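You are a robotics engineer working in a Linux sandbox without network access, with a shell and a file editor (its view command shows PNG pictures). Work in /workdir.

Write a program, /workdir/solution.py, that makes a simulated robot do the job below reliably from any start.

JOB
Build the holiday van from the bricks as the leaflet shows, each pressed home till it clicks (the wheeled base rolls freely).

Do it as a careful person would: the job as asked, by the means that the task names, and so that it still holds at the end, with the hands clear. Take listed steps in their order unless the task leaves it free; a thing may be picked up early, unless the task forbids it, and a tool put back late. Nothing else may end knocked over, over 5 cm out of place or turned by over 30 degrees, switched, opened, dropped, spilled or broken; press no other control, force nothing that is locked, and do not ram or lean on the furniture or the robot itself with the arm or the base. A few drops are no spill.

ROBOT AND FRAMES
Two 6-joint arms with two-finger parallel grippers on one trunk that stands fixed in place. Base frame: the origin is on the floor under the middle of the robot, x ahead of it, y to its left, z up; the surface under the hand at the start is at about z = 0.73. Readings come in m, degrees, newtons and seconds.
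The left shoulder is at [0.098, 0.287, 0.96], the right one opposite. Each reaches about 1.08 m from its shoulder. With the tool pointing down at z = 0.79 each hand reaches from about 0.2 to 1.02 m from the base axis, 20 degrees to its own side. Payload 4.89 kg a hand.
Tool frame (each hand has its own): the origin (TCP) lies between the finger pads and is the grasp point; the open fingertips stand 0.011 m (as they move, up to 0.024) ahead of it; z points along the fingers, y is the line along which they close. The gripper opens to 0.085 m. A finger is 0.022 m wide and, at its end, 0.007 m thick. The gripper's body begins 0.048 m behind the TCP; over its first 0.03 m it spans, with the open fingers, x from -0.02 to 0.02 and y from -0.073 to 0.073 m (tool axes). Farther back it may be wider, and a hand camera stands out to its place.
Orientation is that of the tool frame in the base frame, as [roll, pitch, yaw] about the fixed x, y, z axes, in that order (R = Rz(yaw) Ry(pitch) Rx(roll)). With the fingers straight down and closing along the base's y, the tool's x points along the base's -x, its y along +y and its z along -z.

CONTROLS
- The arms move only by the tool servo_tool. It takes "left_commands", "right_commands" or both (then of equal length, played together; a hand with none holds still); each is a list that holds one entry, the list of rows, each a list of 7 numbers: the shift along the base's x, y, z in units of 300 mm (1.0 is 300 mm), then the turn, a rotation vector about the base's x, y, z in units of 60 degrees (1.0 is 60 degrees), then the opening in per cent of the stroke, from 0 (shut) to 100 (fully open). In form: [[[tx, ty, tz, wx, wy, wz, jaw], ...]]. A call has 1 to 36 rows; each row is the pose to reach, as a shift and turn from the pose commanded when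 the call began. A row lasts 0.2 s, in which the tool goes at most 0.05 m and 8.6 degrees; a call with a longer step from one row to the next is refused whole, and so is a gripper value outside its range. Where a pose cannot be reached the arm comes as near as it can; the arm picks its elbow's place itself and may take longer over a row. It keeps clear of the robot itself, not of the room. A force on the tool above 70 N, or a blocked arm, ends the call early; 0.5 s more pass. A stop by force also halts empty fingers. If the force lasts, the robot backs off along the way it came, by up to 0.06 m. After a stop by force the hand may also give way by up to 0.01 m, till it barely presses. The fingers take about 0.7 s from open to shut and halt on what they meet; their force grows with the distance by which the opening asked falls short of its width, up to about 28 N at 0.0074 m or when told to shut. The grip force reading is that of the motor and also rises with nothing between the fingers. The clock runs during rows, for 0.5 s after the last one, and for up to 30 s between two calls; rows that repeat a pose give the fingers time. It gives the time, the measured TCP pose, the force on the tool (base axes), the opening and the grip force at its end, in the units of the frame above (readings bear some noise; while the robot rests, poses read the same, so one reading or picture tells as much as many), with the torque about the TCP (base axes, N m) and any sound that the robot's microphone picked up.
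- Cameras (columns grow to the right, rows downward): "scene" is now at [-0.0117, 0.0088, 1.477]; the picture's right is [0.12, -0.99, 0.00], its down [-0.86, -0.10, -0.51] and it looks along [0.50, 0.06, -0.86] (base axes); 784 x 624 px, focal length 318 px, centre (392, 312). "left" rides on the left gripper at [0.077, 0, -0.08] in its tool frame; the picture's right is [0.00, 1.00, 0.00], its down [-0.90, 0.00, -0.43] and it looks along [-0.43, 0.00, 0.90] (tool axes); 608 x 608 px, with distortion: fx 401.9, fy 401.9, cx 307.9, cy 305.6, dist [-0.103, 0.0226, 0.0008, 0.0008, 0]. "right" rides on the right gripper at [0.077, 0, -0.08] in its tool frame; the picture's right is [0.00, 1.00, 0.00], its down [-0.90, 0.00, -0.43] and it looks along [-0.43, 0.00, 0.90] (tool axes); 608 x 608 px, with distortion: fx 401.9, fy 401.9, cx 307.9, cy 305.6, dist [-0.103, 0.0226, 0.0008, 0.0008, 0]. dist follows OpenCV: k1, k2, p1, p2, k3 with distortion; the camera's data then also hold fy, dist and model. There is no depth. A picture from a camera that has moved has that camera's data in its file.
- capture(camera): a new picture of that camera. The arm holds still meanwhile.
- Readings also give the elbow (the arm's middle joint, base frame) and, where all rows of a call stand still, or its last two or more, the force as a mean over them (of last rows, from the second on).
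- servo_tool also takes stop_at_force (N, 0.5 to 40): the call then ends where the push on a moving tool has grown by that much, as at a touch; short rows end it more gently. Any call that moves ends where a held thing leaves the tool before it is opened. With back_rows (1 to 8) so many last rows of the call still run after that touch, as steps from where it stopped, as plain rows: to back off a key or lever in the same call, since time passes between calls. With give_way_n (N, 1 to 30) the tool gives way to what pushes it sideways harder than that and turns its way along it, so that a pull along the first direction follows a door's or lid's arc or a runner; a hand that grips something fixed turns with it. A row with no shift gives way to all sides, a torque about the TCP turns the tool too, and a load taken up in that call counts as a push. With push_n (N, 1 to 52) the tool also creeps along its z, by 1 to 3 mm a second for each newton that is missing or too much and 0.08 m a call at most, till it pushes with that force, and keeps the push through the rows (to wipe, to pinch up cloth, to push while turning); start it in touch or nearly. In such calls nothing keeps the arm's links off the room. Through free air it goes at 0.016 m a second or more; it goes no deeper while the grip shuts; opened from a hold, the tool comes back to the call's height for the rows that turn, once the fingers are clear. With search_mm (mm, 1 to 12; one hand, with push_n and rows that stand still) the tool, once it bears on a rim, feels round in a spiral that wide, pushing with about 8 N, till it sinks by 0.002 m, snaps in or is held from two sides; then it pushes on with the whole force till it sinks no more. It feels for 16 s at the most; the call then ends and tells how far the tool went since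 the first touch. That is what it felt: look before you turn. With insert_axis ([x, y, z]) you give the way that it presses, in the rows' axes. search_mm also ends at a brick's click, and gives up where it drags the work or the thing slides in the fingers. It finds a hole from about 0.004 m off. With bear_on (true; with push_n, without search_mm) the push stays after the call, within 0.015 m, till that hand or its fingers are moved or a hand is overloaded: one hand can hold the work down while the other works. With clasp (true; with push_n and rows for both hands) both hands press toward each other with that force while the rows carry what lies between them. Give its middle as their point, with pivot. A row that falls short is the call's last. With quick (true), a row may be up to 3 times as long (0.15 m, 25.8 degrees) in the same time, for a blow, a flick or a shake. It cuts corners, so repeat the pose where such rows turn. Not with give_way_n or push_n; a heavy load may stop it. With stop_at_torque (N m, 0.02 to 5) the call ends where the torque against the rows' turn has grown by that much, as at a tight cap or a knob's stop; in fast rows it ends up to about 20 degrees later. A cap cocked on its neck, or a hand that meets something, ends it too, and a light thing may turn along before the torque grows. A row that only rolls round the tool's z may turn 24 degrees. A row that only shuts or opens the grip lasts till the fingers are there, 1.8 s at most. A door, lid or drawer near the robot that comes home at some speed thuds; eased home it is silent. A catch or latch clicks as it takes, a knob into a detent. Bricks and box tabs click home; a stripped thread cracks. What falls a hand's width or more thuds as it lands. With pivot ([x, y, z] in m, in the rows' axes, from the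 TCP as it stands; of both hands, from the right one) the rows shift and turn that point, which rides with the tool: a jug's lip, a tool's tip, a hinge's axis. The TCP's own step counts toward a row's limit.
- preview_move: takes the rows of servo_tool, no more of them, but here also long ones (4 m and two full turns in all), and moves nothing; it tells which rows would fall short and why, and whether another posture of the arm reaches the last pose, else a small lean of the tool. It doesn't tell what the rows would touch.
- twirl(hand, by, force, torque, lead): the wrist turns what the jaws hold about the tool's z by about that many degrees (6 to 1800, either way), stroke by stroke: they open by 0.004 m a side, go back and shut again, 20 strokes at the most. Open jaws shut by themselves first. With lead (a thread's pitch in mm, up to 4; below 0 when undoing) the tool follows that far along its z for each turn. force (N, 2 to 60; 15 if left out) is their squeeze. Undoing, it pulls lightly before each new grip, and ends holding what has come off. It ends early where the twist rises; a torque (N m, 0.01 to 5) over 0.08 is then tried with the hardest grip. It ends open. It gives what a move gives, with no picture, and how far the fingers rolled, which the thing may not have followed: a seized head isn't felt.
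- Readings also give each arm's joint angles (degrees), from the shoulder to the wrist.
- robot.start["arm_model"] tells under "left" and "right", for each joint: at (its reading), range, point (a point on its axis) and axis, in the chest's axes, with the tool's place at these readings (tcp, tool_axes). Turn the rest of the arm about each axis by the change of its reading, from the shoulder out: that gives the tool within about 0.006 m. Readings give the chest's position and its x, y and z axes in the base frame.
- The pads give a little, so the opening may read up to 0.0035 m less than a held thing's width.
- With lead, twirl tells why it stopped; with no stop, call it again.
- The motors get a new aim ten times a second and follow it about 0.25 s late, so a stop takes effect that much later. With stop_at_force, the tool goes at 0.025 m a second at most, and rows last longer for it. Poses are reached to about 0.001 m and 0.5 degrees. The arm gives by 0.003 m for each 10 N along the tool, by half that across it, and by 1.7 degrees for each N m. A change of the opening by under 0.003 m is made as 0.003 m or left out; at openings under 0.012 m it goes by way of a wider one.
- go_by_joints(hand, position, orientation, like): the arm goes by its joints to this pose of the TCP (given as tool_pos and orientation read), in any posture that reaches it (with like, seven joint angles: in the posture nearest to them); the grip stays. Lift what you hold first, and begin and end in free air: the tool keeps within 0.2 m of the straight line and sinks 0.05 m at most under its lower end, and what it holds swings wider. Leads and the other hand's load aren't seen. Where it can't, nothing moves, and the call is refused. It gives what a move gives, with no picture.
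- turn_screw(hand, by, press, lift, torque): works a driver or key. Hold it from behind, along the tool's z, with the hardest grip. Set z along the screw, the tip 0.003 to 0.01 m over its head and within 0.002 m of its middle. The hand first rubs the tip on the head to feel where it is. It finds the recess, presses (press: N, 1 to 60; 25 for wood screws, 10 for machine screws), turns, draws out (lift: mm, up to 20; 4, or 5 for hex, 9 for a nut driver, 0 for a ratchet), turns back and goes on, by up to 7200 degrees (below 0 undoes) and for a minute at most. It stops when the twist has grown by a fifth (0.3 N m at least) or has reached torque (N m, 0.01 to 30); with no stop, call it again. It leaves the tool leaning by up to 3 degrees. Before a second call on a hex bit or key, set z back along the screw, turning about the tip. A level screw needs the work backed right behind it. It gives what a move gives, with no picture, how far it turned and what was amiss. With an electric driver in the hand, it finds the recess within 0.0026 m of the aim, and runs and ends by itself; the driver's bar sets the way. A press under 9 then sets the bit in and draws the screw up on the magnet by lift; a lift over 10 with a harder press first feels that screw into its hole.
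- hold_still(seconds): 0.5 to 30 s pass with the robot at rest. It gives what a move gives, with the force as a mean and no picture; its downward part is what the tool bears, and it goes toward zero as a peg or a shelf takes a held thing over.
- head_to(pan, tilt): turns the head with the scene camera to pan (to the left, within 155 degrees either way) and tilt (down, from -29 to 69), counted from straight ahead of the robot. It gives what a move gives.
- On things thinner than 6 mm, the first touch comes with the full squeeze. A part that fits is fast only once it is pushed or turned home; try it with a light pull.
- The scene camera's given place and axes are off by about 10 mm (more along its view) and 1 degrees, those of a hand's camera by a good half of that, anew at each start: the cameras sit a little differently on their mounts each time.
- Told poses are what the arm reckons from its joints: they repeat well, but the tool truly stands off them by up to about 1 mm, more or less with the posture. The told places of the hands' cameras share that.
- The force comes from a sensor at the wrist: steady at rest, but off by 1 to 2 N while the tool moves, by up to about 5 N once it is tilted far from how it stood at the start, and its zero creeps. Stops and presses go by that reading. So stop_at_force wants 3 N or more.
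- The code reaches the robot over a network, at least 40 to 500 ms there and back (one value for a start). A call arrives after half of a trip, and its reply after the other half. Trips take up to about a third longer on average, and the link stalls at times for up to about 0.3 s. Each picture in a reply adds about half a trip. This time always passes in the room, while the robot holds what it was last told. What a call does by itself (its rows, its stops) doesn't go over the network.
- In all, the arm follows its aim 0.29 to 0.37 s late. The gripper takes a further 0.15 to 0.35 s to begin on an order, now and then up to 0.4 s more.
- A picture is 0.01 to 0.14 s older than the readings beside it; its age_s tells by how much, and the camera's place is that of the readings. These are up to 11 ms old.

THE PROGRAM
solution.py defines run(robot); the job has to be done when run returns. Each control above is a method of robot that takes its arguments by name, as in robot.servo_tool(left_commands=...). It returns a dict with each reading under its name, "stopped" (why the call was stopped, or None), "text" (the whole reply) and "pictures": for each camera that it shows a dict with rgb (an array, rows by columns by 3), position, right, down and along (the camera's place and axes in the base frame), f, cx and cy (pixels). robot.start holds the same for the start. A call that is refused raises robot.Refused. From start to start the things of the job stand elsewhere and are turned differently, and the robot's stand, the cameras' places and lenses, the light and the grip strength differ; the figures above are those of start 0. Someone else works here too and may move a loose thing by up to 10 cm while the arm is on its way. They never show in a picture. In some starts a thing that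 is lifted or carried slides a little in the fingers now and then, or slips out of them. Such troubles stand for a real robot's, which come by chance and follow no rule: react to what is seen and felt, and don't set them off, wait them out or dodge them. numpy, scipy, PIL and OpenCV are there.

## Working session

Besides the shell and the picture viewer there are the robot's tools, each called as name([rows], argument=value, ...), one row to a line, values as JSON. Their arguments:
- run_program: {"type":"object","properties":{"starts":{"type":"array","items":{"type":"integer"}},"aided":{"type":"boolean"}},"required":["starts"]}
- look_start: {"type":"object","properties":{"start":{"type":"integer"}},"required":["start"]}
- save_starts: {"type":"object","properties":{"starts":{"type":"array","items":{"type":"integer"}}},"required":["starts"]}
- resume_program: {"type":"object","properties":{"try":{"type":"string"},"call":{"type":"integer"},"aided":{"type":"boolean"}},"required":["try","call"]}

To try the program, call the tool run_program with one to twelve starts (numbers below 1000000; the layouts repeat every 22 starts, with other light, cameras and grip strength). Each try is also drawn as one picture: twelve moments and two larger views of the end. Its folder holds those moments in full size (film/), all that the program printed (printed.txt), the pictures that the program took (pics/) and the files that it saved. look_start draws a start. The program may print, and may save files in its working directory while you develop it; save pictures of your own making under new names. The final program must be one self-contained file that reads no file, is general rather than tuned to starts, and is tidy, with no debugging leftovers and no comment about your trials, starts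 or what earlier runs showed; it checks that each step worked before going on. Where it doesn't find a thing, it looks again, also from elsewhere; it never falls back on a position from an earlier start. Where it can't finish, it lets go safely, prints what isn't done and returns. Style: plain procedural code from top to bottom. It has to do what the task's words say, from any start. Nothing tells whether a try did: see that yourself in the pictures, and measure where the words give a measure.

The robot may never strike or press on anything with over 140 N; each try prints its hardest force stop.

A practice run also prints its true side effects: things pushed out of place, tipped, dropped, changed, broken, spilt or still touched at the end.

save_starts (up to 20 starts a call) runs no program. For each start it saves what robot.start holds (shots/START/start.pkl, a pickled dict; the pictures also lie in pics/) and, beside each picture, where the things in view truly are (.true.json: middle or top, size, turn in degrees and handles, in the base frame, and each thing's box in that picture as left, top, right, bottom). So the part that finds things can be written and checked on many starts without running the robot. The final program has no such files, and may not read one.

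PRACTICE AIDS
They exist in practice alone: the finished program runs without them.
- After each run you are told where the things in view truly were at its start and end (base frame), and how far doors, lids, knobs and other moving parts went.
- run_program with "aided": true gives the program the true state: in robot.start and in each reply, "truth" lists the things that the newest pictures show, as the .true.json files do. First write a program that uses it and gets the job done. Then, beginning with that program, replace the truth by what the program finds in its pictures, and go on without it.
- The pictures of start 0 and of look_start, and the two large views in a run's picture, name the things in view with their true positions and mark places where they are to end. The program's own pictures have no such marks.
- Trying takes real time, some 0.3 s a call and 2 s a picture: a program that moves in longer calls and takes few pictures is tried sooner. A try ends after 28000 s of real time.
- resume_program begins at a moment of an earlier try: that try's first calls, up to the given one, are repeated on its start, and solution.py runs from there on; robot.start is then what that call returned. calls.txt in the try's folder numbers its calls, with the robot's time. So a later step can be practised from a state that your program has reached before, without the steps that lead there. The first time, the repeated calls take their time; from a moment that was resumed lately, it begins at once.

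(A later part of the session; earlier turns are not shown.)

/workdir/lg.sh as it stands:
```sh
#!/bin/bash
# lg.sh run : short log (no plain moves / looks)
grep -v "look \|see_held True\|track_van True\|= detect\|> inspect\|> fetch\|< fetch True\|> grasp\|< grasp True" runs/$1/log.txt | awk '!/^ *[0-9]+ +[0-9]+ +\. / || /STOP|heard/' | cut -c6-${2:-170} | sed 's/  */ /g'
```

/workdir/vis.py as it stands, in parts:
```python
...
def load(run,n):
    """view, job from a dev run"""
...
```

run_program(starts=[50,52,53,54,55,56])

```text
start 50: the program ran to its end; ended at 713 s after 304 calls; force stops 0; side effects: none; picture: runs/018_start50/film.png
truly, at the start (base frame, m): dark grey wheeled base middle [0.566, 0.072, 0.76], turned -90.0 degrees; blue two-by-four brick middle [0.5, -0.267, 0.754], turned 137.0 degrees; blue two-by-four brick middle [0.478, 0.33, 0.754], turned 117.0 degrees; blue two-by-four brick middle [0.484, 0.234, 0.754], turned -6.0 degrees; blue two-by-four sloped brick middle [0.536, -0.354, 0.754], turned -80.0 degrees; blue two-by-four brick middle [0.538, 0.298, 0.754], turned 87.0 degrees; white one-by-four window frame middle [0.409, 0.329, 0.763], turned 92.0 degrees; white one-by-three window frame middle [0.338, 0.306, 0.763], turned -179.0 degrees; white one-by-three window frame middle [0.398, 0.025, 0.763], turned -129.0 degrees; blue two-by-four brick middle [0.404, -0.445, 0.748], turned -178.0 degrees; white three-by-four building plate middle [0.464, 0.136, 0.747], turned -88.0 degrees; white three-by-four building plate middle [0.349, -0.232, 0.747], turned 43.0 degrees; red two-by-two brick middle [0.338, -0.056, 0.754], turned 129.0 degrees; yellow two-by-two brick middle [0.336, 0.145, 0.754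], turned -97.0 degrees; green round brick middle [0.392, -0.336, 0.754], turned -2.0 degrees; spider plant middle [0.94, 0.636, 1.106], turned -90.0 degrees
truly, at the end (base frame, m): dark grey wheeled base middle [0.565, 0.078, 0.76], turned -91.0 degrees; blue two-by-four brick middle [0.571, 0.031, 0.809], turned -2.0 degrees; blue two-by-four brick middle [0.566, 0.094, 0.786], turned 179.0 degrees; blue two-by-four brick middle [0.565, 0.062, 0.786], turned 179.0 degrees; blue two-by-four sloped brick middle [0.567, 0.126, 0.786], turned 89.0 degrees; blue two-by-four brick middle [0.564, 0.03, 0.786], turned 179.0 degrees; white one-by-four window frame middle [0.566, 0.102, 0.815], turned 179.0 degrees; white one-by-three window frame middle [0.531, 0.244, 0.763], turned -120.0 degrees; white one-by-three window frame middle [0.398, 0.025, 0.763], turned -129.0 degrees; blue two-by-four brick middle [0.555, -0.08, 0.754], turned 120.0 degrees; white three-by-four building plate middle [0.464, 0.136, 0.747], turned -88.0 degrees; white three-by-four building plate middle [0.349, -0.232, 0.747], turned 43.0 degrees; red two-by-two brick middle [0.338, -0.056, 0.754], turned 129.0 degrees; yellow two-by-two brick middle [0.336, 0.145, 0.754], turned -97.0 degrees; green round brick middle [0.392, -0.336, 0.754], turned -2.0 degrees
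truly, parts that move: toy wheel turns from 0 (shut) to 360 (open) degrees: -0 at the start, -29.7 to 2.3 on the way, -29.7 at the end
The brick isn't on yet: something is in its way.
The brick isn't on yet: something is in its way.
The brick isn't on yet: something is in its way.
The brick isn't on yet: something is in its way.
The brick isn't on yet: something is in its way.
Not done: the brick of step 4 and all after it aren't on.
built 5 real 1426 s, 304 calls, cpu 93 s, 336 MB

start 52: the program ran to its end; ended at 893 s after 405 calls; force stops 0; side effects: none; picture: runs/018_start52/film.png
truly, at the start (base frame, m): dark grey wheeled base middle [0.561, 0.081, 0.76], turned -91.0 degrees; blue two-by-four brick middle [0.371, -0.082, 0.754], turned 21.0 degrees; blue two-by-four brick middle [0.327, 0.311, 0.753], turned -36.0 degrees; blue two-by-four brick middle [0.537, 0.28, 0.754], turned -33.0 degrees; blue two-by-four sloped brick middle [0.511, -0.368, 0.754], turned 71.0 degrees; blue two-by-four brick middle [0.521, 0.361, 0.754], turned -162.0 degrees; white one-by-four window frame middle [0.319, 0.231, 0.76], turned 149.0 degrees; white one-by-three window frame middle [0.394, 0.353, 0.763], turned 72.0 degrees; white one-by-three window frame middle [0.318, -0.002, 0.76], turned -14.0 degrees; blue two-by-four brick middle [0.34, -0.352, 0.754], turned -157.0 degrees; white three-by-four building plate middle [0.459, 0.146, 0.747], turned -89.0 degrees; white three-by-four building plate middle [0.38, -0.203, 0.747], turned -45.0 degrees; red two-by-two brick middle [0.537, -0.115, 0.754], turned 56.0 degrees; yellow two-by-two brick middle [0.441, 0.289, 0.754], turned 39.0 degrees; green round brick middle [0.505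, -0.263, 0.754], turned -43.0 degrees; van leaflet middle [0.815, -0.062, 0.863], turned -93.0 degrees
truly, at the end (base frame, m): dark grey wheeled base middle [0.562, 0.094, 0.76], turned -91.0 degrees; blue two-by-four brick middle [0.561, 0.046, 0.786], turned -1.0 degrees; blue two-by-four brick middle [0.561, 0.046, 0.824], turned 179.0 degrees; blue two-by-four brick middle [0.562, 0.078, 0.786], turned 179.0 degrees; blue two-by-four sloped brick middle [0.562, 0.142, 0.786], turned 89.0 degrees; blue two-by-four brick middle [0.562, 0.11, 0.786], turned -1.0 degrees; white one-by-four window frame middle [0.562, 0.118, 0.814], turned 179.0 degrees; white one-by-three window frame middle [0.538, 0.086, 0.815], turned 89.0 degrees; blue two-by-four brick middle [0.561, 0.046, 0.805], turned -1.0 degrees; white three-by-four building plate middle [0.561, 0.054, 0.837], turned -1.0 degrees; white three-by-four building plate middle [0.562, 0.102, 0.837], turned 179.0 degrees; red two-by-two brick middle [0.561, 0.046, 0.85], turned -1.0 degrees; yellow two-by-two brick middle [0.562, 0.078, 0.85], turned 89.0 degrees; green round brick middle [0.562, 0.11, 0.85], turned 179.0 degrees
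truly, parts that move: toy wheel turns from 0 (shut) to 360 (open) degrees: -0 at the start, -65.1 to -0 on the way, -33.8 at the end
The van is built.
built 14 real 1847 s, 405 calls, cpu 170 s, 338 MB

start 53: the program ran to its end; ended at 1266 s after 885 calls; force stops 0; side effects: none; picture: runs/018_start53/film.png
truly, at the start (base frame, m): dark grey wheeled base middle [0.566, 0.122, 0.76], turned -90.0 degrees; blue two-by-four brick middle [0.535, -0.086, 0.754], turned 28.0 degrees; blue two-by-four brick middle [0.317, 0.145, 0.747], turned -86.0 degrees; blue two-by-four brick middle [0.533, 0.253, 0.754], turned 93.0 degrees; blue two-by-four sloped brick middle [0.392, -0.133, 0.754], turned 97.0 degrees; blue two-by-four brick middle [0.538, 0.348, 0.754], turned 87.0 degrees; white one-by-four window frame middle [0.428, 0.339, 0.763], turned 170.0 degrees; white one-by-three window frame middle [0.358, 0.408, 0.763], turned -119.0 degrees; white one-by-three window frame middle [0.401, 0.155, 0.763], turned 112.0 degrees; blue two-by-four brick middle [0.345, -0.21, 0.754], turned -8.0 degrees; white three-by-four building plate middle [0.464, 0.186, 0.747], turned -88.0 degrees; white three-by-four building plate middle [0.342, -0.006, 0.747], turned 126.0 degrees; red two-by-two brick middle [0.426, -0.347, 0.754], turned -75.0 degrees; yellow two-by-two brick middle [0.474, 0.39, 0.754], turned -99.0 degrees; green round brick middle [0.436, -0.226, 0.754], turned -93.0 degrees; van leaflet middle [0.802, -0.042, 0.863], turned -94.0 degrees
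truly, at the end (base frame, m): dark grey wheeled base middle [0.573, 0.128, 0.76], turned -90.0 degrees; blue two-by-four brick middle [0.573, 0.176, 0.786], turned -180.0 degrees; blue two-by-four brick middle [0.317, 0.145, 0.747], turned -87.0 degrees; blue two-by-four brick middle [0.573, 0.144, 0.786], turned -180.0 degrees; blue two-by-four sloped brick middle [0.573, 0.08, 0.786], turned -90.0 degrees; blue two-by-four brick middle [0.573, 0.112, 0.786], turned 0.0 degrees; white one-by-four window frame middle [0.574, 0.104, 0.815], turned 0.0 degrees; white one-by-three window frame middle [0.358, 0.408, 0.763], turned -119.0 degrees; white one-by-three window frame middle [0.401, 0.155, 0.763], turned 112.0 degrees; blue two-by-four brick middle [0.555, -0.056, 0.754], turned -60.0 degrees; white three-by-four building plate middle [0.464, 0.186, 0.747], turned -88.0 degrees; white three-by-four building plate middle [0.342, -0.006, 0.747], turned 126.0 degrees; red two-by-two brick middle [0.426, -0.347, 0.754], turned -75.0 degrees; yellow two-by-two brick middle [0.474, 0.39, 0.754], turned -99.0 degrees; green round brick middle [0.436, -0.226, 0.754], turned -93.0 degrees; toy wheel middle [0.533, 0.177, 0.756], turned to -7.6 degrees (shut 0.0, open 360.0)
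truly, parts that move: toy wheel turns from 0 (shut) to 360 (open) degrees: -0 at the start, -23.3 to 10 on the way, -7.6 at the end
The brick isn't on yet: it doesn't go onto its studs.
The brick isn't on yet: it doesn't go onto its studs.
The brick isn't on yet: it doesn't go onto its studs.
The brick isn't on yet: it doesn't go onto its studs.
The brick isn't on yet: it doesn't go onto its studs.
The brick isn't on yet: it doesn't go onto its studs.
Not done: the brick of step 4 and all after it aren't on.
built 5 real 2681 s, 885 calls, cpu 177 s, 338 MB

start 54: the program ran to its end; ended at 942 s after 531 calls; force stops 0; side effects: none; picture: runs/018_start54/film.png
truly, at the start (base frame, m): dark grey wheeled base middle [0.666, 0.072, 0.76], turned -90.0 degrees; blue two-by-four brick middle [0.631, -0.291, 0.754], turned 42.0 degrees; blue two-by-four brick middle [0.558, 0.26, 0.754], turned -81.0 degrees; blue two-by-four brick middle [0.5, 0.226, 0.754], turned -97.0 degrees; blue two-by-four sloped brick middle [0.468, -0.025, 0.754], turned 72.0 degrees; blue two-by-four brick middle [0.621, 0.348, 0.754], turned -176.0 degrees; white one-by-four window frame middle [0.44, 0.05, 0.763], turned 44.0 degrees; white one-by-three window frame middle [0.443, 0.39, 0.758], turned -99.0 degrees; white one-by-three window frame middle [0.511, 0.321, 0.763], turned -102.0 degrees; blue two-by-four brick middle [0.49, -0.237, 0.754], turned -27.0 degrees; white three-by-four building plate middle [0.564, 0.136, 0.747], turned -88.0 degrees; white three-by-four building plate middle [0.456, -0.113, 0.747], turned 178.0 degrees; red two-by-two brick middle [0.551, -0.307, 0.754], turned -39.0 degrees; yellow two-by-two brick middle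 [0.491, 0.149, 0.754], turned -142.0 degrees; green round brick middle [0.625, -0.133, 0.754], turned -15.0 degrees; toy wheel middle [0.706, 0.121, 0.756], turned to -0.0 degrees (shut 0.0, open 360.0)
truly, at the end (base frame, m): dark grey wheeled base middle [0.667, 0.102, 0.76], turned -90.0 degrees; blue two-by-four brick middle [0.667, 0.15, 0.824], turned 180.0 degrees; blue two-by-four brick middle [0.667, 0.118, 0.786], turned 0.0 degrees; blue two-by-four brick middle [0.667, 0.15, 0.786], turned 0.0 degrees; blue two-by-four sloped brick middle [0.667, 0.054, 0.786], turned -90.0 degrees; blue two-by-four brick middle [0.667, 0.086, 0.786], turned -1.0 degrees; white one-by-four window frame middle [0.667, 0.078, 0.814], turned 0.0 degrees; white one-by-three window frame middle [0.643, 0.11, 0.814], turned -90.0 degrees; white one-by-three window frame middle [0.691, 0.11, 0.814], turned -90.0 degrees; blue two-by-four brick middle [0.667, 0.15, 0.805], turned 180.0 degrees; white three-by-four building plate middle [0.667, 0.142, 0.837], turned 0.0 degrees; white three-by-four building plate middle [0.667, 0.094, 0.837], turned 0.0 degrees; red two-by-two brick middle [0.667, 0.15, 0.85], turned 90.0 degrees; yellow two-by-two brick middle [0.667, 0.118, 0.85], turned -90.0 degrees; green round brick middle [0.667, 0.086, 0.85], turned 179.0 degrees
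truly, parts that move: toy wheel turns from 0 (shut) to 360 (open) degrees: -0 at the start, -143.7 to 21.6 on the way, -87.1 at the end
The slope isn't on yet: it doesn't go onto its studs.
The van is built.
built 14 real 2432 s, 531 calls, cpu 176 s, 338 MB

start 55: the program ran to its end; ended at 792 s after 312 calls; force stops 0; side effects: none; picture: runs/018_start55/film.png
truly, at the start (base frame, m): dark grey wheeled base middle [0.516, 0.022, 0.76], turned -90.0 degrees; blue two-by-four brick middle [0.314, -0.03, 0.754], turned 59.0 degrees; blue two-by-four brick middle [0.407, 0.318, 0.754], turned 140.0 degrees; blue two-by-four brick middle [0.483, 0.153, 0.754], turned 93.0 degrees; blue two-by-four sloped brick middle [0.443, -0.235, 0.754], turned -72.0 degrees; blue two-by-four brick middle [0.291, 0.083, 0.754], turned -167.0 degrees; white one-by-four window frame middle [0.322, 0.299, 0.763], turned -38.0 degrees; white one-by-three window frame middle [0.425, 0.209, 0.763], turned -169.0 degrees; white one-by-three window frame middle [0.268, 0.23, 0.758], turned 11.0 degrees; blue two-by-four brick middle [0.363, -0.416, 0.754], turned -60.0 degrees; white three-by-four building plate middle [0.414, 0.086, 0.747], turned -88.0 degrees; white three-by-four building plate middle [0.333, -0.146, 0.747], turned -106.0 degrees; red two-by-two brick middle [0.486, -0.435, 0.754], turned 25.0 degrees; yellow two-by-two brick middle [0.27, 0.17, 0.749], turned 64.0 degrees; green round brick middle [0.46, -0.36, 0.754], turned 129.0 degrees; toy wheel middle [0.556, 0.071, 0.756], turned to -0.0 degrees (shut 0.0, open 360.0)
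truly, at the end (base frame, m): dark grey wheeled base middle [0.518, 0.032, 0.76], turned -92.0 degrees; blue two-by-four brick middle [0.517, -0.016, 0.786], turned -2.0 degrees; blue two-by-four brick middle [0.517, -0.016, 0.805], turned 178.0 degrees; blue two-by-four brick middle [0.517, 0.016, 0.786], turned -2.0 degrees; blue two-by-four sloped brick middle [0.519, 0.08, 0.786], turned 88.0 degrees; blue two-by-four brick middle [0.518, 0.048, 0.786], turned -2.0 degrees; white one-by-four window frame middle [0.519, 0.056, 0.815], turned -1.0 degrees; white one-by-three window frame middle [0.494, 0.024, 0.815], turned 89.0 degrees; white one-by-three window frame middle [0.268, 0.23, 0.758], turned 11.0 degrees; blue two-by-four brick middle [0.363, -0.416, 0.754], turned -60.0 degrees; white three-by-four building plate middle [0.414, 0.086, 0.747], turned -88.0 degrees; white three-by-four building plate middle [0.333, -0.146, 0.747], turned -106.0 degrees; red two-by-two brick middle [0.486, -0.435, 0.754], turned 25.0 degrees; yellow two-by-two brick middle [0.27, 0.17, 0.749], turned 64.0 degrees; green round brick middle [0.46, -0.36, 0.754], turned 129.0 degrees
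truly, parts that move: toy wheel turns from 0 (shut) to 360 (open) degrees: -0 at the start, -46.3 to -0 on the way, -32.1 at the end
Not done: the window of step 5 and all after it aren't on.
built 7 real 1614 s, 312 calls, cpu 329 s, 404 MB

start 56: the program ran to its end; ended at 795 s after 407 calls; force stops 0; side effects: none; picture: runs/018_start56/film.png
truly, at the start (base frame, m): dark grey wheeled base middle [0.666, 0.072, 0.76], turned -90.0 degrees; blue two-by-four brick middle [0.515, -0.184, 0.754], turned -70.0 degrees; blue two-by-four brick middle [0.571, 0.34, 0.754], turned -119.0 degrees; blue two-by-four brick middle [0.633, 0.203, 0.754], turned 93.0 degrees; blue two-by-four sloped brick middle [0.548, -0.416, 0.754], turned -55.0 degrees; blue two-by-four brick middle [0.638, 0.298, 0.754], turned 87.0 degrees; white one-by-four window frame middle [0.576, 0.278, 0.763], turned 179.0 degrees; white one-by-three window frame middle [0.484, 0.384, 0.759], turned 84.0 degrees; white one-by-three window frame middle [0.449, 0.056, 0.763], turned 160.0 degrees; blue two-by-four brick middle [0.628, -0.278, 0.754], turned -132.0 degrees; white three-by-four building plate middle [0.564, 0.136, 0.747], turned -88.0 degrees; white three-by-four building plate middle [0.448, -0.075, 0.747], turned 147.0 degrees; red two-by-two brick middle [0.453, -0.188, 0.754], turned -164.0 degrees; yellow two-by-two brick middle [0.42, 0.303, 0.748], turned -12.0 degrees; green round brick middle [0.621, -0.349, 0.754], turned 120.0 degrees; brick board middle [0.605, -0.03, 0.736], turned -90.0 degrees
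truly, at the end (base frame, m): dark grey wheeled base middle [0.675, 0.08, 0.76], turned -88.0 degrees; blue two-by-four brick middle [0.673, 0.128, 0.805], turned 2.0 degrees; blue two-by-four brick middle [0.675, 0.064, 0.786], turned 2.0 degrees; blue two-by-four brick middle [0.674, 0.096, 0.786], turned -178.0 degrees; blue two-by-four sloped brick middle [0.676, 0.032, 0.786], turned -88.0 degrees; blue two-by-four brick middle [0.673, 0.128, 0.786], turned -178.0 degrees; white one-by-four window frame middle [0.676, 0.056, 0.815], turned -178.0 degrees; white one-by-three window frame middle [0.651, 0.088, 0.814], turned -88.0 degrees; white one-by-three window frame middle [0.699, 0.089, 0.815], turned 92.0 degrees; blue two-by-four brick middle [0.673, 0.128, 0.824], turned 2.0 degrees; white three-by-four building plate middle [0.674, 0.12, 0.837], turned 2.0 degrees; white three-by-four building plate middle [0.675, 0.072, 0.837], turned 2.0 degrees; red two-by-two brick middle [0.673, 0.128, 0.85], turned -178.0 degrees; yellow two-by-two brick middle [0.674, 0.096, 0.85], turned 2.0 degrees; green round brick middle [0.675, 0.064, 0.85], turned -88.0 degrees
truly, parts that move: toy wheel turns from 0 (shut) to 360 (open) degrees: -0 at the start, -47.1 to 35.7 on the way, 25.3 at the end
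The van is built.
built 14 real 1766 s, 407 calls, cpu 155 s, 347 MB
```

```bash
cd /workdir && tail -50 mon.txt | awk '{print $1,$4,$8,$9,$10}' | tail -12
./lg.sh 018_start50 200 | grep -v "plan_for.*BUILD>\|< inspect" | sed -n '/BUILD 5/,$p' | head -70
```

```text
04:01:29 728 3256 0 0.08
04:02:29 741 3243 0 0.03
04:03:29 744 3240 0 0.17
04:04:29 567 3417 0 0.11
04:05:29 557 3427 0 0.08
04:06:29 554 3430 0 0.19
04:07:29 553 3431 0 0.22
04:08:29 315 3668 0 0.08
04:09:29 573 3411 0 0.42
04:10:29 353 3631 0 0.15
04:11:29 345 3638 0 0.05
04:12:29 352 3632 0 0.02
177 #### BUILD 5 brick
183 > put_on ([-48.0 0.0 51.1 y0.0 t0.0])
186 = measure None [0.5 0.6 59.5 y0.2 t0.3]
189 = measure None [0.7 0.2 5.8 y-0.4 t0.4]
195 = measure None [0.3 -0.8 3.5 y-0.3 t0.2]
197 = measure None [0.3 -0.8 3.5 y-0.3 t0.2]
199 = measure None [0.4 -0.8 3.4 y-0.2 t0.1]
201 = measure None [0.5 -0.9 3.3 y-0.3 t0.2]
205 = check_seat [0.6 -6.7 4.0 y-0.6 t0.0] 
207 = plan_for <right brick tool[404.3 -451.4 754.6 y-87.6 t170.0] w64/75 down[507.0 -306.3 765.3 y180.0 t160.0][505.3 -306.3 742.0 y0.0 t0.0]> 
210 = plan_for <right brick tool[404.4 -449.4 757.5 y-88.3 t173.8] w64/75 down[507.0 -306.3 765.3 y180.0 t160.0][505.3 -306.3 742.0 y0.0 t0.0]> 
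213 > set_down ([507.0 -306.3 765.3 y180.0 t160.0])
217 . r 9 {'stop_at_force': 3} [506.1 -305.7 764.4 y-180.0 t158.0] [0.08 0.32 1.52] F [1.0, 0.2, 0.0] w63.7 t500 STOP stopped in row 9 (right hand): the force on the tool changed by as much as
224 > put_on ([-48.0 0.0 51.1 y0.0 t0.0])
226 = measure None [0.7 0.3 56.9 y-0.0 t0.5]
228 . r 14 {'stop_at_force': 5} [565.6 28.3 844.7 y88.5 t179.4] [ 0.51 0.07 21.41] F [0.1, 0.1, 0.8] w63.7 t524 STOP stopped in row 10 (right hand): the force on the tool changed by as much as
228 < put_on something is in its way 
228 > put_back ()
228 > set_down ([555.7 -81.4 766.5 y-150.0 t179.4])
233 . r 15 {'stop_at_force': 3} [555.2 -81.4 765.8 y-150.1 t179.8] [-0.31 -0.37 5.66] F [0.5, 0.2, 0.7] w63.7 t540 STOP stopped in row 10 (right hand): the force on the tool changed by as muc
240 > put_on ([-48.0 0.0 51.1 y0.0 t0.0])
243 = measure None [0.7 -0.5 60.6 y0.3 t0.9]
245 . r 15 {'stop_at_force': 5} [564.7 27.8 841.3 y88.5 t179.3] [-0.22 -0.14 21.32] F [0.6, -0.3, 0.8] w63.7 t565 STOP stopped in row 11 (right hand): the force on the tool changed by as much a
245 < put_on something is in its way 
245 > put_back ()
245 > set_down ([556.3 -81.2 763.3 y-150.0 t179.3])
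250 . r 10 {'stop_at_force': 3} [555.9 -80.7 762.7 y-149.8 t179.9] [-0.08 0.17 2.57] F [0.3, 0.3, 0.7] w63.7 t580 STOP stopped in row 8 (right hand): the force on the tool changed by as much
257 > put_on ([-48.0 0.0 51.1 y0.0 t0.0])
260 = measure None [-0.1 -0.1 60.6 y-0.0 t0.5]
262 . r 15 {'stop_at_force': 5} [565.4 29.0 841.1 y88.5 t179.4] [ 0.31 0.47 20.94] F [0.2, 0.5, 1.5] w63.7 t606 STOP stopped in row 11 (right hand): the force on the tool changed by as much as
262 < put_on something is in its way 
262 > put_back ()
262 > set_down ([555.6 -81.0 763.5 y-150.0 t179.5])
267 . r 11 {'stop_at_force': 3} [555.4 -81.4 762.6 y-150.2 t179.7] [0.04 0.04 2.52] F [0.4, 0.4, 0.1] w63.7 t622 STOP stopped in row 11 (right hand): the force on the tool changed by as much a
274 > put_on ([-48.0 0.0 51.1 y0.0 t0.0])
277 = measure None [0.0 0.6 60.5 y0.1 t1.0]
279 . r 15 {'stop_at_force': 5} [564.3 28.4 841.6 y88.7 t179.1] [-1. 0.16 21.41] F [0.4, 0.0, 0.4] w63.7 t648 STOP stopped in row 11 (right hand): the force on the tool changed by as much as
279 < put_on something is in its way 
279 > put_back ()
279 > set_down ([555.9 -80.7 763.4 y-150.0 t179.2])
284 . r 11 {'stop_at_force': 3} [556.1 -80.7 762.7 y-150.3 t179.6] [0.35 0.06 2.53] F [0.4, 0.1, 1.0] w63.7 t664 STOP stopped in row 10 (right hand): the force on the tool changed by as much a
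291 > put_on ([-48.0 0.0 51.1 y0.0 t0.0])
294 = measure None [-0.5 -0.2 59.8 y0.4 t0.3]
296 . r 15 {'stop_at_force': 5} [565.0 29.1 842.2 y88.9 t179.3] [-0.16 0.22 21.36] F [-0.1, 0.5, 0.4] w63.7 t690 STOP stopped in row 11 (right hand): the force on the tool changed by as much a
296 < put_on something is in its way 
296 > put_back ()
296 > set_down ([555.7 -81.0 764.1 y-150.0 t179.6])
301 . r 11 {'stop_at_force': 3} [555.2 -81.0 763.4 y-149.9 t179.6] [-0.03 -0.04 3.25] F [0.2, 0.0, 0.4] w63.7 t705 STOP stopped in row 10 (right hand): the force on the tool changed by as muc
304 END
```

View /workdir/runs/018_start52/film.png

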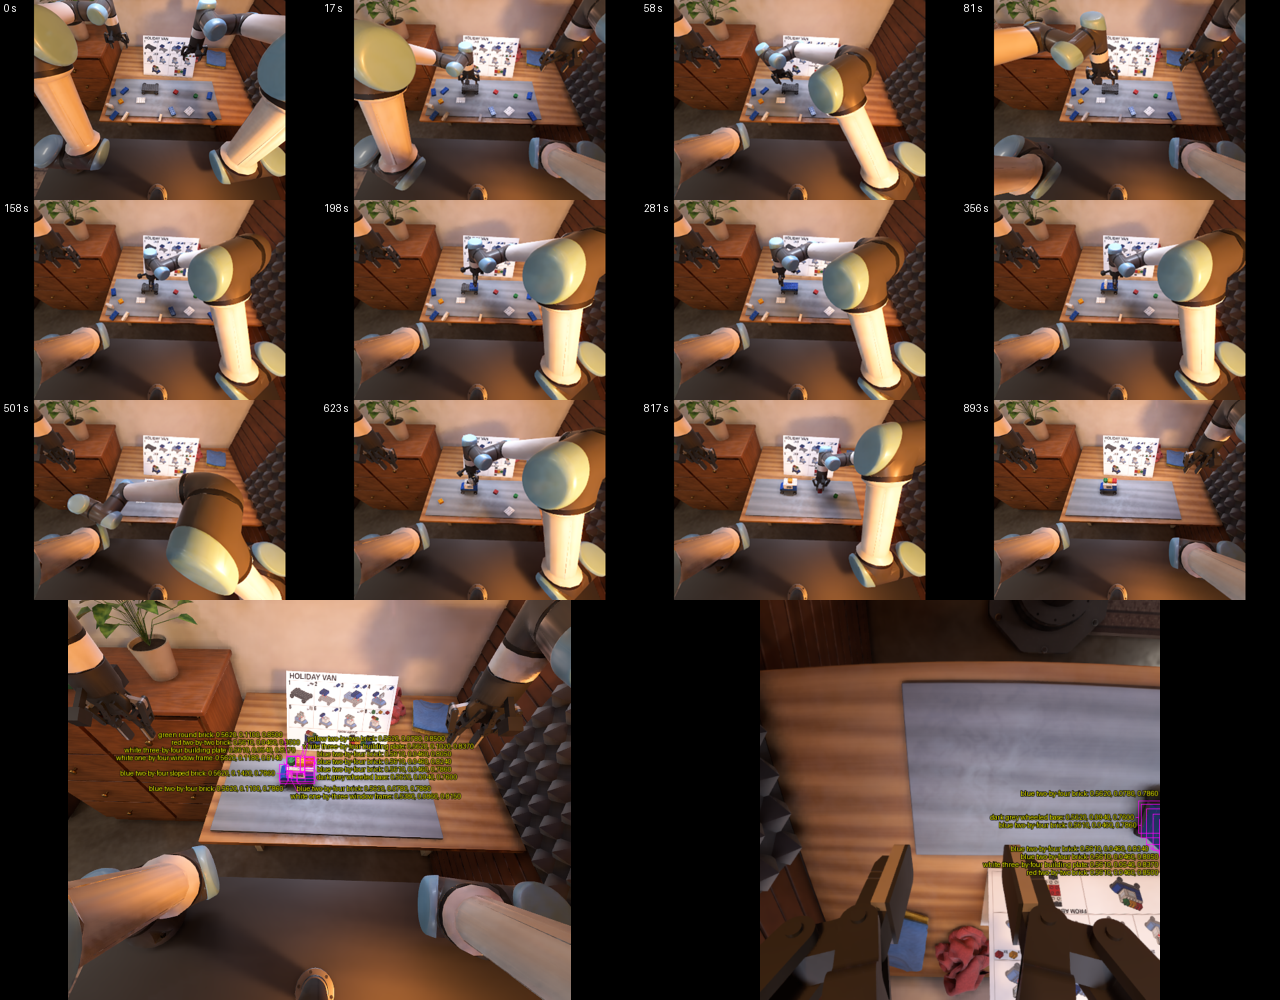

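```bash
cd /workdir && sed -n '/BUILD 5/,$p' runs/018_start50/log.txt | sed -n '/> put_on/,$p' | head -52 | cut -c6-190 | sed 's/  */ /g' | grep -v "look "
```

```text
183 > put_on ([-48.0 0.0 51.1 y0.0 t0.0])
184 . r 19 [555.3 -17.2 874.6 y109.7 t179.9] [ 0.53 0.05 -0.25] F [0.4, 0.0, -0.4] w63.7 t430 
185 . r 4 [564.1 27.1 874.6 y88.7 t179.8] [-0.11 0.15 -0.23] F [0.4, -0.1, -0.1] w63.7 t432 
186 = see_held True [0.1 0.0 21.9 y-0.0 t179.5]
186 = track_van True van[566.0 74.8 742.0 y88.5 t0.0] s0.59/0.96 r0
186 = measure None [0.5 0.6 59.5 y0.2 t0.3]
187 . r 2 [565.3 26.5 874.6 y88.7 t179.8] [0.62 0. 0. ] F [0.3, -0.2, -0.2] w63.7 t434 
188 . r 15 {'stop_at_force': 5} [564.5 26.7 820.9 y88.2 t179.3] [-0.18 0.2 0.08] F [0.6, -0.2, 0.0] w63.7 t438 
189 = see_held True [0.3 0.1 22.1 y-0.0 t179.7]
189 = track_van True van[566.0 74.6 741.8 y88.6 t0.0] s0.54/0.68 r0
189 = measure None [0.7 0.2 5.8 y-0.4 t0.4]
190 . r 2 [564.3 25.8 820.9 y88.7 t179.8] [-0.39 -0.36 0.09] F [0.8, 0.4, 0.0] w63.7 t441 
191 . r 2 [564.4 25.8 820.9 y88.7 t179.8] [-0.29 -0.36 0.09] F [0.4, -0.3, -0.1] w63.7 t442 
192 . r 2 [564.4 25.8 820.9 y88.7 t179.8] [-0.29 -0.36 0.09] F [0.5, 0.2, -0.4] w63.7 t443 
193 . r 2 [565.6 26.5 820.5 y88.3 t179.8] [ 0.91 0.34 -0.31] F [0.5, 0.2, -0.5] w63.7 t445 
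194 . r 9 [565.8 26.9 818.7 y88.3 t179.7] [0.75 0.6 8.18] F [-2.5, 0.0, 16.6] w63.7 t447 
195 = see_held True [0.3 -0.1 22.0 y-0.0 t179.6]
195 = track_van True van[566.1 75.0 742.2 y88.6 t0.0] s0.55/0.67 r0
195 = measure None [0.3 -0.8 3.5 y-0.3 t0.2]
196 . r 4 [565.7 27.4 818.7 y88.3 t179.6] [ 0.65 1.1 11.06] F [-3.3, 0.3, 22.8] w63.7 t450 
197 = see_held True [0.5 -0.0 21.9 y-0.0 t179.4]
197 = track_van True van[566.1 75.8 742.2 y88.6 t0.0] s0.57/0.67 r0
197 = measure None [0.3 -0.8 3.5 y-0.3 t0.2]
198 . r 4 [565.8 28.3 818.5 y88.3 t179.4] [ 0.75 2. 14.1 ] F [-8.3, 0.1, 30.6] w63.7 t453 
199 = see_held True [0.3 -0.2 21.9 y-0.0 t179.3]
199 = track_van True van[566.0 76.4 742.2 y88.5 t0.0] s0.60/0.67 r0
199 = measure None [0.4 -0.8 3.4 y-0.2 t0.1]
200 . r 4 [565.9 28.0 818.4 y88.3 t179.3] [ 0.85 1.7 16.88] F [-9.9, 0.7, 37.3] w63.7 t455 
201 = see_held True [0.4 -0.2 21.6 y-0.0 t179.3]
201 = track_van True van[566.1 76.3 742.4 y88.6 t0.0] s0.60/0.67 r0
201 = measure None [0.5 -0.9 3.3 y-0.3 t0.2]
202 . r 7 [566.1 27.9 818.5 y88.3 t179.1] [ 0.2 -0.1 0.1] F [0.1, 0.4, 0.2] w63.7 t458 
203 . r 1 [566.1 27.9 818.5 y88.3 t179.1] [ 0.2 -0.1 0.1] F [0.3, 0.3, -0.6] w75.6 t460 
204 . r 4 [565.8 26.9 874.1 y88.3 t178.9] [-0.08 -0.14 0.61] F [0.5, 0.0, -0.4] w75.6 t462 
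205 = track_van True van[566.3 76.4 741.8 y88.6 t0.0] s0.59/0.75 r0
205 = check_seat [0.6 -6.7 4.0 y-0.6 t0.0] 
205 > fetch (brick, [-48.0 0.0 51.1 y0.0 t0.0])
205 = plan_for <right brick tool[571.9 28.9 817.9 y88.0 t180.0] w64/69 BUILD> 
205 > inspect (right, brick[571.9 28.9 796.8 y88.0 t0.0] s0.00/0.00 r0, -92)
206 . r 3 [572.1 28.3 893.5 y87.8 t179.7] [ 0.22 -0.57 -0.07] F [0.4, 0.2, -0.5] w75.6 t464 
207 = track_van True van[566.3 76.5 741.7 y88.5 t0.0] s0.51/1.00 r0
207 = detect ((), ([592.6 -18.3 754. ], [540.6 -18.3 754. ], [497.7 95.8 754. ])) 
207 = plan_for <right brick tool[404.3 -451.4 754.6 y-87.6 t170.0] w64/75 down[507.0 -306.3 765.3 y180.0 t160.0][505.3 -306.3 742.0 y0.0 t0.0]> 
207 > inspect (right, brick[404.3 -441.2 733.6 y92.9 t30.0] s0.68/1.00 r358, 92.28)
```

```bash
cd /workdir && sed -n '/BUILD 5/,$p' runs/018_start53/log.txt | sed -n '/> put_on/,$p' | head -110 | cut -c6-170 | sed 's/  */ /g' | grep -v "look \|see_held"
```

```text
185 > put_on ([-48.0 0.0 51.1 y0.0 t0.0])
186 . r 17 [554.1 142.0 874.1 y-90.6 t179.1] [-18.91 -33.36 -0.73] F [4.0, -2.9, -1.8] w63.6 t364 
187 = track_van True van[572.9 128.1 743.0 y-90.0 t0.0] s0.67/0.80 r0
187 = measure None [34.1 -19.6 58.6 y-0.6 t1.5]
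188 . r 2 [553.9 142.1 874.0 y-90.6 t179.1] [-19.47 -34.52 -0.1 ] F [2.7, -2.3, -1.3] w63.6 t366 
189 . r 18 {'stop_at_force': 5} [554.3 142.3 873.8 y-90.5 t179.2] [-19.07 -34.32 52.51] F [2.3, -2.3, -0.4] w63.6 t367 
190 = track_van True van[573.2 128.1 742.9 y-90.0 t0.0] s0.65/0.80 r0
190 = measure None [33.8 -19.2 58.1 y-0.5 t1.5]
191 . r 23 [554.7 142.8 873.5 y-90.6 t179.3] [-18.47 -33.8 52.01] F [1.9, -2.1, -0.3] w63.6 t368 
192 . r 23 [554.7 142.8 873.5 y-90.6 t179.3] [-18.47 -33.8 52.01] F [1.9, -2.0, -0.1] w63.6 t370 
193 . r 23 [554.7 142.8 873.5 y-90.6 t179.3] [-18.47 -33.8 52.01] F [2.1, -2.2, -0.3] w63.6 t371 
194 . r 23 [554.7 142.8 873.5 y-90.6 t179.3] [-18.47 -33.8 52.01] F [1.7, -2.1, -0.2] w63.6 t372 
195 . r 36 [554.4 142.7 870.4 y-90.7 t179.2] [-0.3 -0.1 46.78] F [2.7, -0.4, 1.5] w63.6 t373 
196 . r 10 [554.4 142.6 870.4 y-90.7 t179.2] [-0.3 -0.2 59.25] F [2.4, -0.3, 1.6] w63.6 t375 
197 = track_van True van[573.2 128.1 743.1 y-90.0 t0.0] s0.66/0.79 r0
197 = measure None [34.0 -19.2 54.7 y-0.7 t1.2]
198 . r 5 [554.3 142.6 870.3 y-90.7 t179.2] [-0.1 0. 48.86] F [2.6, -0.3, 1.4] w63.6 t376 
199 = track_van True van[573.2 128.0 743.1 y-90.0 t0.0] s0.66/0.79 r0
199 = measure None [34.0 -19.2 54.6 y-0.7 t1.1]
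200 . r 22 [554.3 142.6 870.3 y-90.7 t179.2] [-18.86 -34.32 48.9 ] F [2.6, -0.7, 1.6] w63.6 t378 
201 . r 22 [554.3 142.6 870.3 y-90.7 t179.2] [-18.86 -34.32 48.9 ] F [2.7, -0.3, 1.5] w63.6 t379 
202 . r 22 [554.3 142.6 870.3 y-90.7 t179.2] [-18.86 -34.32 48.9 ] F [2.5, 0.0, 1.4] w63.6 t380 
203 . r 22 [554.3 142.6 870.3 y-90.7 t179.2] [-18.86 -34.32 48.9 ] F [2.4, -0.1, 1.6] w63.6 t381 
204 . r 36 [554.3 142.6 870.3 y-90.7 t179.2] [ 0. 0. 50.08] F [2.4, -0.1, 1.4] w63.6 t383 
205 . r 7 [554.3 142.6 870.3 y-90.7 t179.2] [ 0. 0. 58.42] F [2.7, -0.4, 1.5] w63.6 t384 
206 = track_van True van[573.2 128.0 743.1 y-90.0 t0.0] s0.66/0.79 r0
206 = measure None [34.0 -19.2 54.7 y-0.7 t1.2]
207 . r 5 [554.3 142.6 870.3 y-90.7 t179.2] [ 0. 0. 48.94] F [2.3, 0.0, 1.9] w63.6 t386 
208 = track_van True van[573.2 128.0 743.2 y-90.0 t0.0] s0.66/0.79 r0
208 = measure None [34.0 -19.2 54.6 y-0.7 t1.1]
209 . r 22 [554.3 142.6 870.3 y-90.7 t179.2] [-18.86 -33.88 48.9 ] F [2.4, -0.1, 1.6] w63.6 t387 
210 . r 22 [554.3 142.6 870.3 y-90.7 t179.2] [-18.86 -33.88 48.9 ] F [2.5, -0.4, 1.7] w63.6 t388 
211 . r 22 [554.3 142.6 870.3 y-90.7 t179.2] [-18.86 -33.88 48.9 ] F [2.5, -0.1, 1.4] w63.6 t390 
212 . r 22 [554.3 142.6 870.3 y-90.7 t179.2] [-18.86 -33.88 48.9 ] F [2.4, -0.1, 1.7] w63.6 t391 
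213 . r 36 [554.3 142.6 870.3 y-90.7 t179.2] [ 0. 0. 50.04] F [2.5, -0.2, 1.4] w63.6 t392 
214 . r 7 [554.3 142.6 870.3 y-90.7 t179.2] [ 0. 0. 58.38] F [2.6, -0.3, 1.8] w63.6 t393 
215 = track_van True van[573.2 128.0 743.1 y-90.0 t0.0] s0.66/0.79 r0
215 = measure None [34.0 -19.2 54.7 y-0.7 t1.2]
216 . r 5 [554.3 142.6 870.3 y-90.7 t179.2] [ 0. 0. 48.94] F [2.2, -0.1, 1.3] w63.6 t395 
217 = track_van True van[573.2 128.0 743.1 y-90.0 t0.0] s0.66/0.79 r0
217 = measure None [34.0 -19.2 54.7 y-0.7 t1.2]
218 . r 22 [554.3 142.6 870.3 y-90.7 t179.2] [-18.87 -34.79 48.93] F [2.8, -0.4, 1.6] w63.6 t397 
219 . r 22 [554.3 142.6 870.3 y-90.7 t179.2] [-18.87 -34.79 48.93] F [2.8, -0.2, 1.8] w63.6 t398 
220 . r 22 [554.3 142.6 870.3 y-90.7 t179.2] [-18.87 -34.79 48.93] F [2.6, -0.2, 1.8] w63.6 t399 
221 . r 22 [554.3 142.6 870.3 y-90.7 t179.2] [-18.87 -34.79 48.93] F [2.5, 0.0, 1.7] w63.6 t400 
222 . r 36 [554.3 142.6 870.3 y-90.7 t179.2] [ 0. 0. 50.06] F [2.5, -0.2, 1.6] w63.6 t401 
223 . r 7 [554.3 142.6 870.3 y-90.7 t179.2] [ 0. 0. 58.41] F [2.7, -0.2, 1.4] w63.6 t403 
224 = track_van True van[573.2 128.0 743.2 y-90.0 t0.0] s0.66/0.79 r0
224 = measure None [34.0 -19.2 54.6 y-0.7 t1.1]
225 . r 5 [554.3 142.6 870.3 y-90.7 t179.2] [ 0. 0. 48.9] F [2.4, -0.6, 1.5] w63.6 t405 
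226 = track_van True van[573.2 128.0 743.1 y-90.0 t0.0] s0.66/0.79 r0
226 = measure None [34.0 -19.2 54.7 y-0.7 t1.1]
227 . r 22 [554.3 142.6 870.3 y-90.7 t179.2] [-19.31 -34.34 48.92] F [2.8, 0.0, 1.4] w63.6 t406 
228 . r 22 [554.3 142.6 870.3 y-90.7 t179.2] [-19.31 -34.34 48.92] F [2.7, -0.4, 1.6] w63.6 t407 
229 . r 22 [554.3 142.6 870.3 y-90.7 t179.2] [-19.31 -34.34 48.92] F [2.5, -0.3, 1.6] w63.6 t408 
230 . r 22 [554.3 142.6 870.3 y-90.7 t179.2] [-19.31 -34.34 48.92] F [2.5, 0.0, 1.5] w63.6 t410 
231 . r 36 [554.3 142.6 870.3 y-90.7 t179.2] [ 0. 0. 50.13] F [2.5, -0.1, 1.5] w63.6 t411 
232 . r 7 [554.3 142.6 870.3 y-90.7 t179.2] [ 0. 0. 58.49] F [2.5, -0.1, 1.3] w63.6 t412 
233 = track_van True van[573.2 128.0 743.2 y-90.0 t0.0] s0.66/0.79 r0
233 = measure None [34.1 -19.2 54.6 y-0.7 t1.1]
234 . r 5 [554.3 142.6 870.3 y-90.7 t179.2] [ 0. 0. 48.87] F [2.5, -0.1, 1.2] w63.6 t414 
235 = track_van True van[573.2 128.0 743.2 y-90.0 t0.0] s0.67/0.79 r0
235 = measure None [34.1 -19.2 54.6 y-0.7 t1.1]
236 . r 22 [554.3 142.6 870.3 y-90.7 t179.2] [-18.43 -34.37 48.88] F [2.5, -0.1, 1.6] w63.6 t415 
237 . r 22 [554.3 142.6 870.3 y-90.7 t179.2] [-18.43 -34.37 48.88] F [2.5, -0.2, 1.7] w63.6 t416 
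238 . r 22 [554.3 142.6 870.3 y-90.7 t179.2] [-18.43 -34.37 48.88] F [2.5, -0.2, 1.4] w63.6 t418 
239 . r 22 [554.3 142.6 870.3 y-90.7 t179.2] [-18.43 -34.37 48.88] F [2.6, 0.0, 1.5] w63.6 t419 
240 . r 36 [554.3 142.6 870.3 y-90.7 t179.2] [ 0. 0. 50.1] F [2.8, -0.3, 1.7] w63.6 t420 
241 . r 7 [554.3 142.6 870.3 y-90.7 t179.2] [ 0. 0. 58.45] F [2.3, -0.1, 1.4] w63.6 t421 
242 = track_van True van[573.2 128.0 743.1 y-90.0 t0.0] s0.66/0.79 r0
242 = measure None [34.1 -19.2 54.6 y-0.7 t1.1]
243 . r 5 [554.3 142.6 870.3 y-90.7 t179.2] [ 0. 0. 48.89] F [2.5, -0.1, 1.5] w63.6 t423 
244 = track_van True van[573.2 128.0 743.2 y-90.0 t0.0] s0.66/0.79 r0
244 = measure None [34.1 -19.2 54.6 y-0.7 t1.1]
245 . r 22 [554.3 142.6 870.3 y-90.7 t179.2] [-19.33 -33.91 48.91] F [2.5, -0.5, 1.8] w63.6 t425 
246 . r 22 [554.3 142.6 870.3 y-90.7 t179.2] [-19.33 -33.91 48.91] F [2.4, -0.1, 1.5] w63.6 t426 
247 . r 22 [554.3 142.6 870.3 y-90.7 t179.2] [-19.33 -33.91 48.91] F [2.7, -0.2, 1.6] w63.6 t427 
248 . r 22 [554.3 142.6 870.3 y-90.7 t179.2] [-19.33 -33.91 48.91] F [2.5, 0.0, 1.8] w63.6 t428 
249 . r 36 [554.3 142.6 870.3 y-90.7 t179.2] [ 0. 0. 50.] F [2.4, -0.3, 1.7] w63.6 t429 
250 . r 7 [554.3 142.6 870.3 y-90.7 t179.2] [ 0. 0. 58.34] F [2.5, -0.4, 1.5] w63.6 t430 
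```

```bash
cd /workdir && grep -n "view" runs/018_start53/log.txt | awk '$2>=185 && $2<=191' | head -3; grep -n " 186 \| 187 " runs/018_start53/log.txt | head; sed -n 184,190p runs/018_start53/calls.txt | cut -c1-300; python3 - <<'EOF'
import pickle,glob,re
for l in open('/workdir/runs/018_start53/log.txt'):
    p=l.split()
    if len(p)>3 and p[1]=='187' and p[2]=='look':
        n=int(p[4][4:]); v=pickle.load(open('/workdir/runs/018_start53/view%03d.pkl'%n,'rb')); print(n); print(v['now']['text'])
EOF
```

```text
368: 798 186   . r 17  [554.1 142.0 874.1 y-90.6 t179.1] [-18.91 -33.36  -0.73] F [4.0, -2.9, -1.8] w63.6 t364 
369: 799 187    look right view49
370: 799 187    = see_held True [0.1 0.5 21.4 y-0.0 t179.1]
371: 800 187    = track_van True van[572.9 128.1 743.0 y-90.0 t0.0] s0.67/0.80 r0
372: 800 187   = measure None [34.1 -19.6 58.6 y-0.6 t1.5]
184 358.4 s servo_tool
185 360.4 s servo_tool
186 364.1 s servo_tool
187 364.1 s capture
188 365.6 s servo_tool
189 366.7 s servo_tool
190 366.8 s capture
49
time_s: 364.1
left_tool_pos: [0.5115, 0.213, 0.9649]
left_orientation: [179.9, -0.3, -4.6]
left_wrist_force: [-3.7, 2.9, 2.7]
left_torque: [-0.28, -0.13, -0.23]
left_opening: 0.0756
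left_grasp_force: 0.1
left_joint angles: [8.9, 3.7, 0.0, 113.2, 117.2, 89.9, -175.7]
left_elbow: [0.0859, 0.4089, 1.384]
right_tool_pos: [0.5541, 0.142, 0.8741]
right_orientation: [179.2, 0.4, -90.6]
right_wrist_force: [4.0, -2.9, -1.8]
right_torque: [0.39, 0.41, 0.05]
right_opening: 0.0636
right_grasp_force: 29.0
right_joint angles: [38.1, 41.3, 0.0, 73.2, 114.1, 89.2, -51.3]
right_elbow: [0.2759, -0.241, 1.2789]
right hand out of reach, approached as far as the arm can: row 15 (row 15: the arm would meet the other arm; short by 0.007 m and 0.0 degrees)
right joints allow a turn about the tool's z of: [220.0, -120.0]
chest position: [0.0, -0.0, 0.96]
chest axes: [[1.0, 0.0001, 0.0], [-0.0001, 1.0, 0.0001], [0.0, -0.0001, 1.0]]
head pan, tilt: [0.7, 57.9]
```

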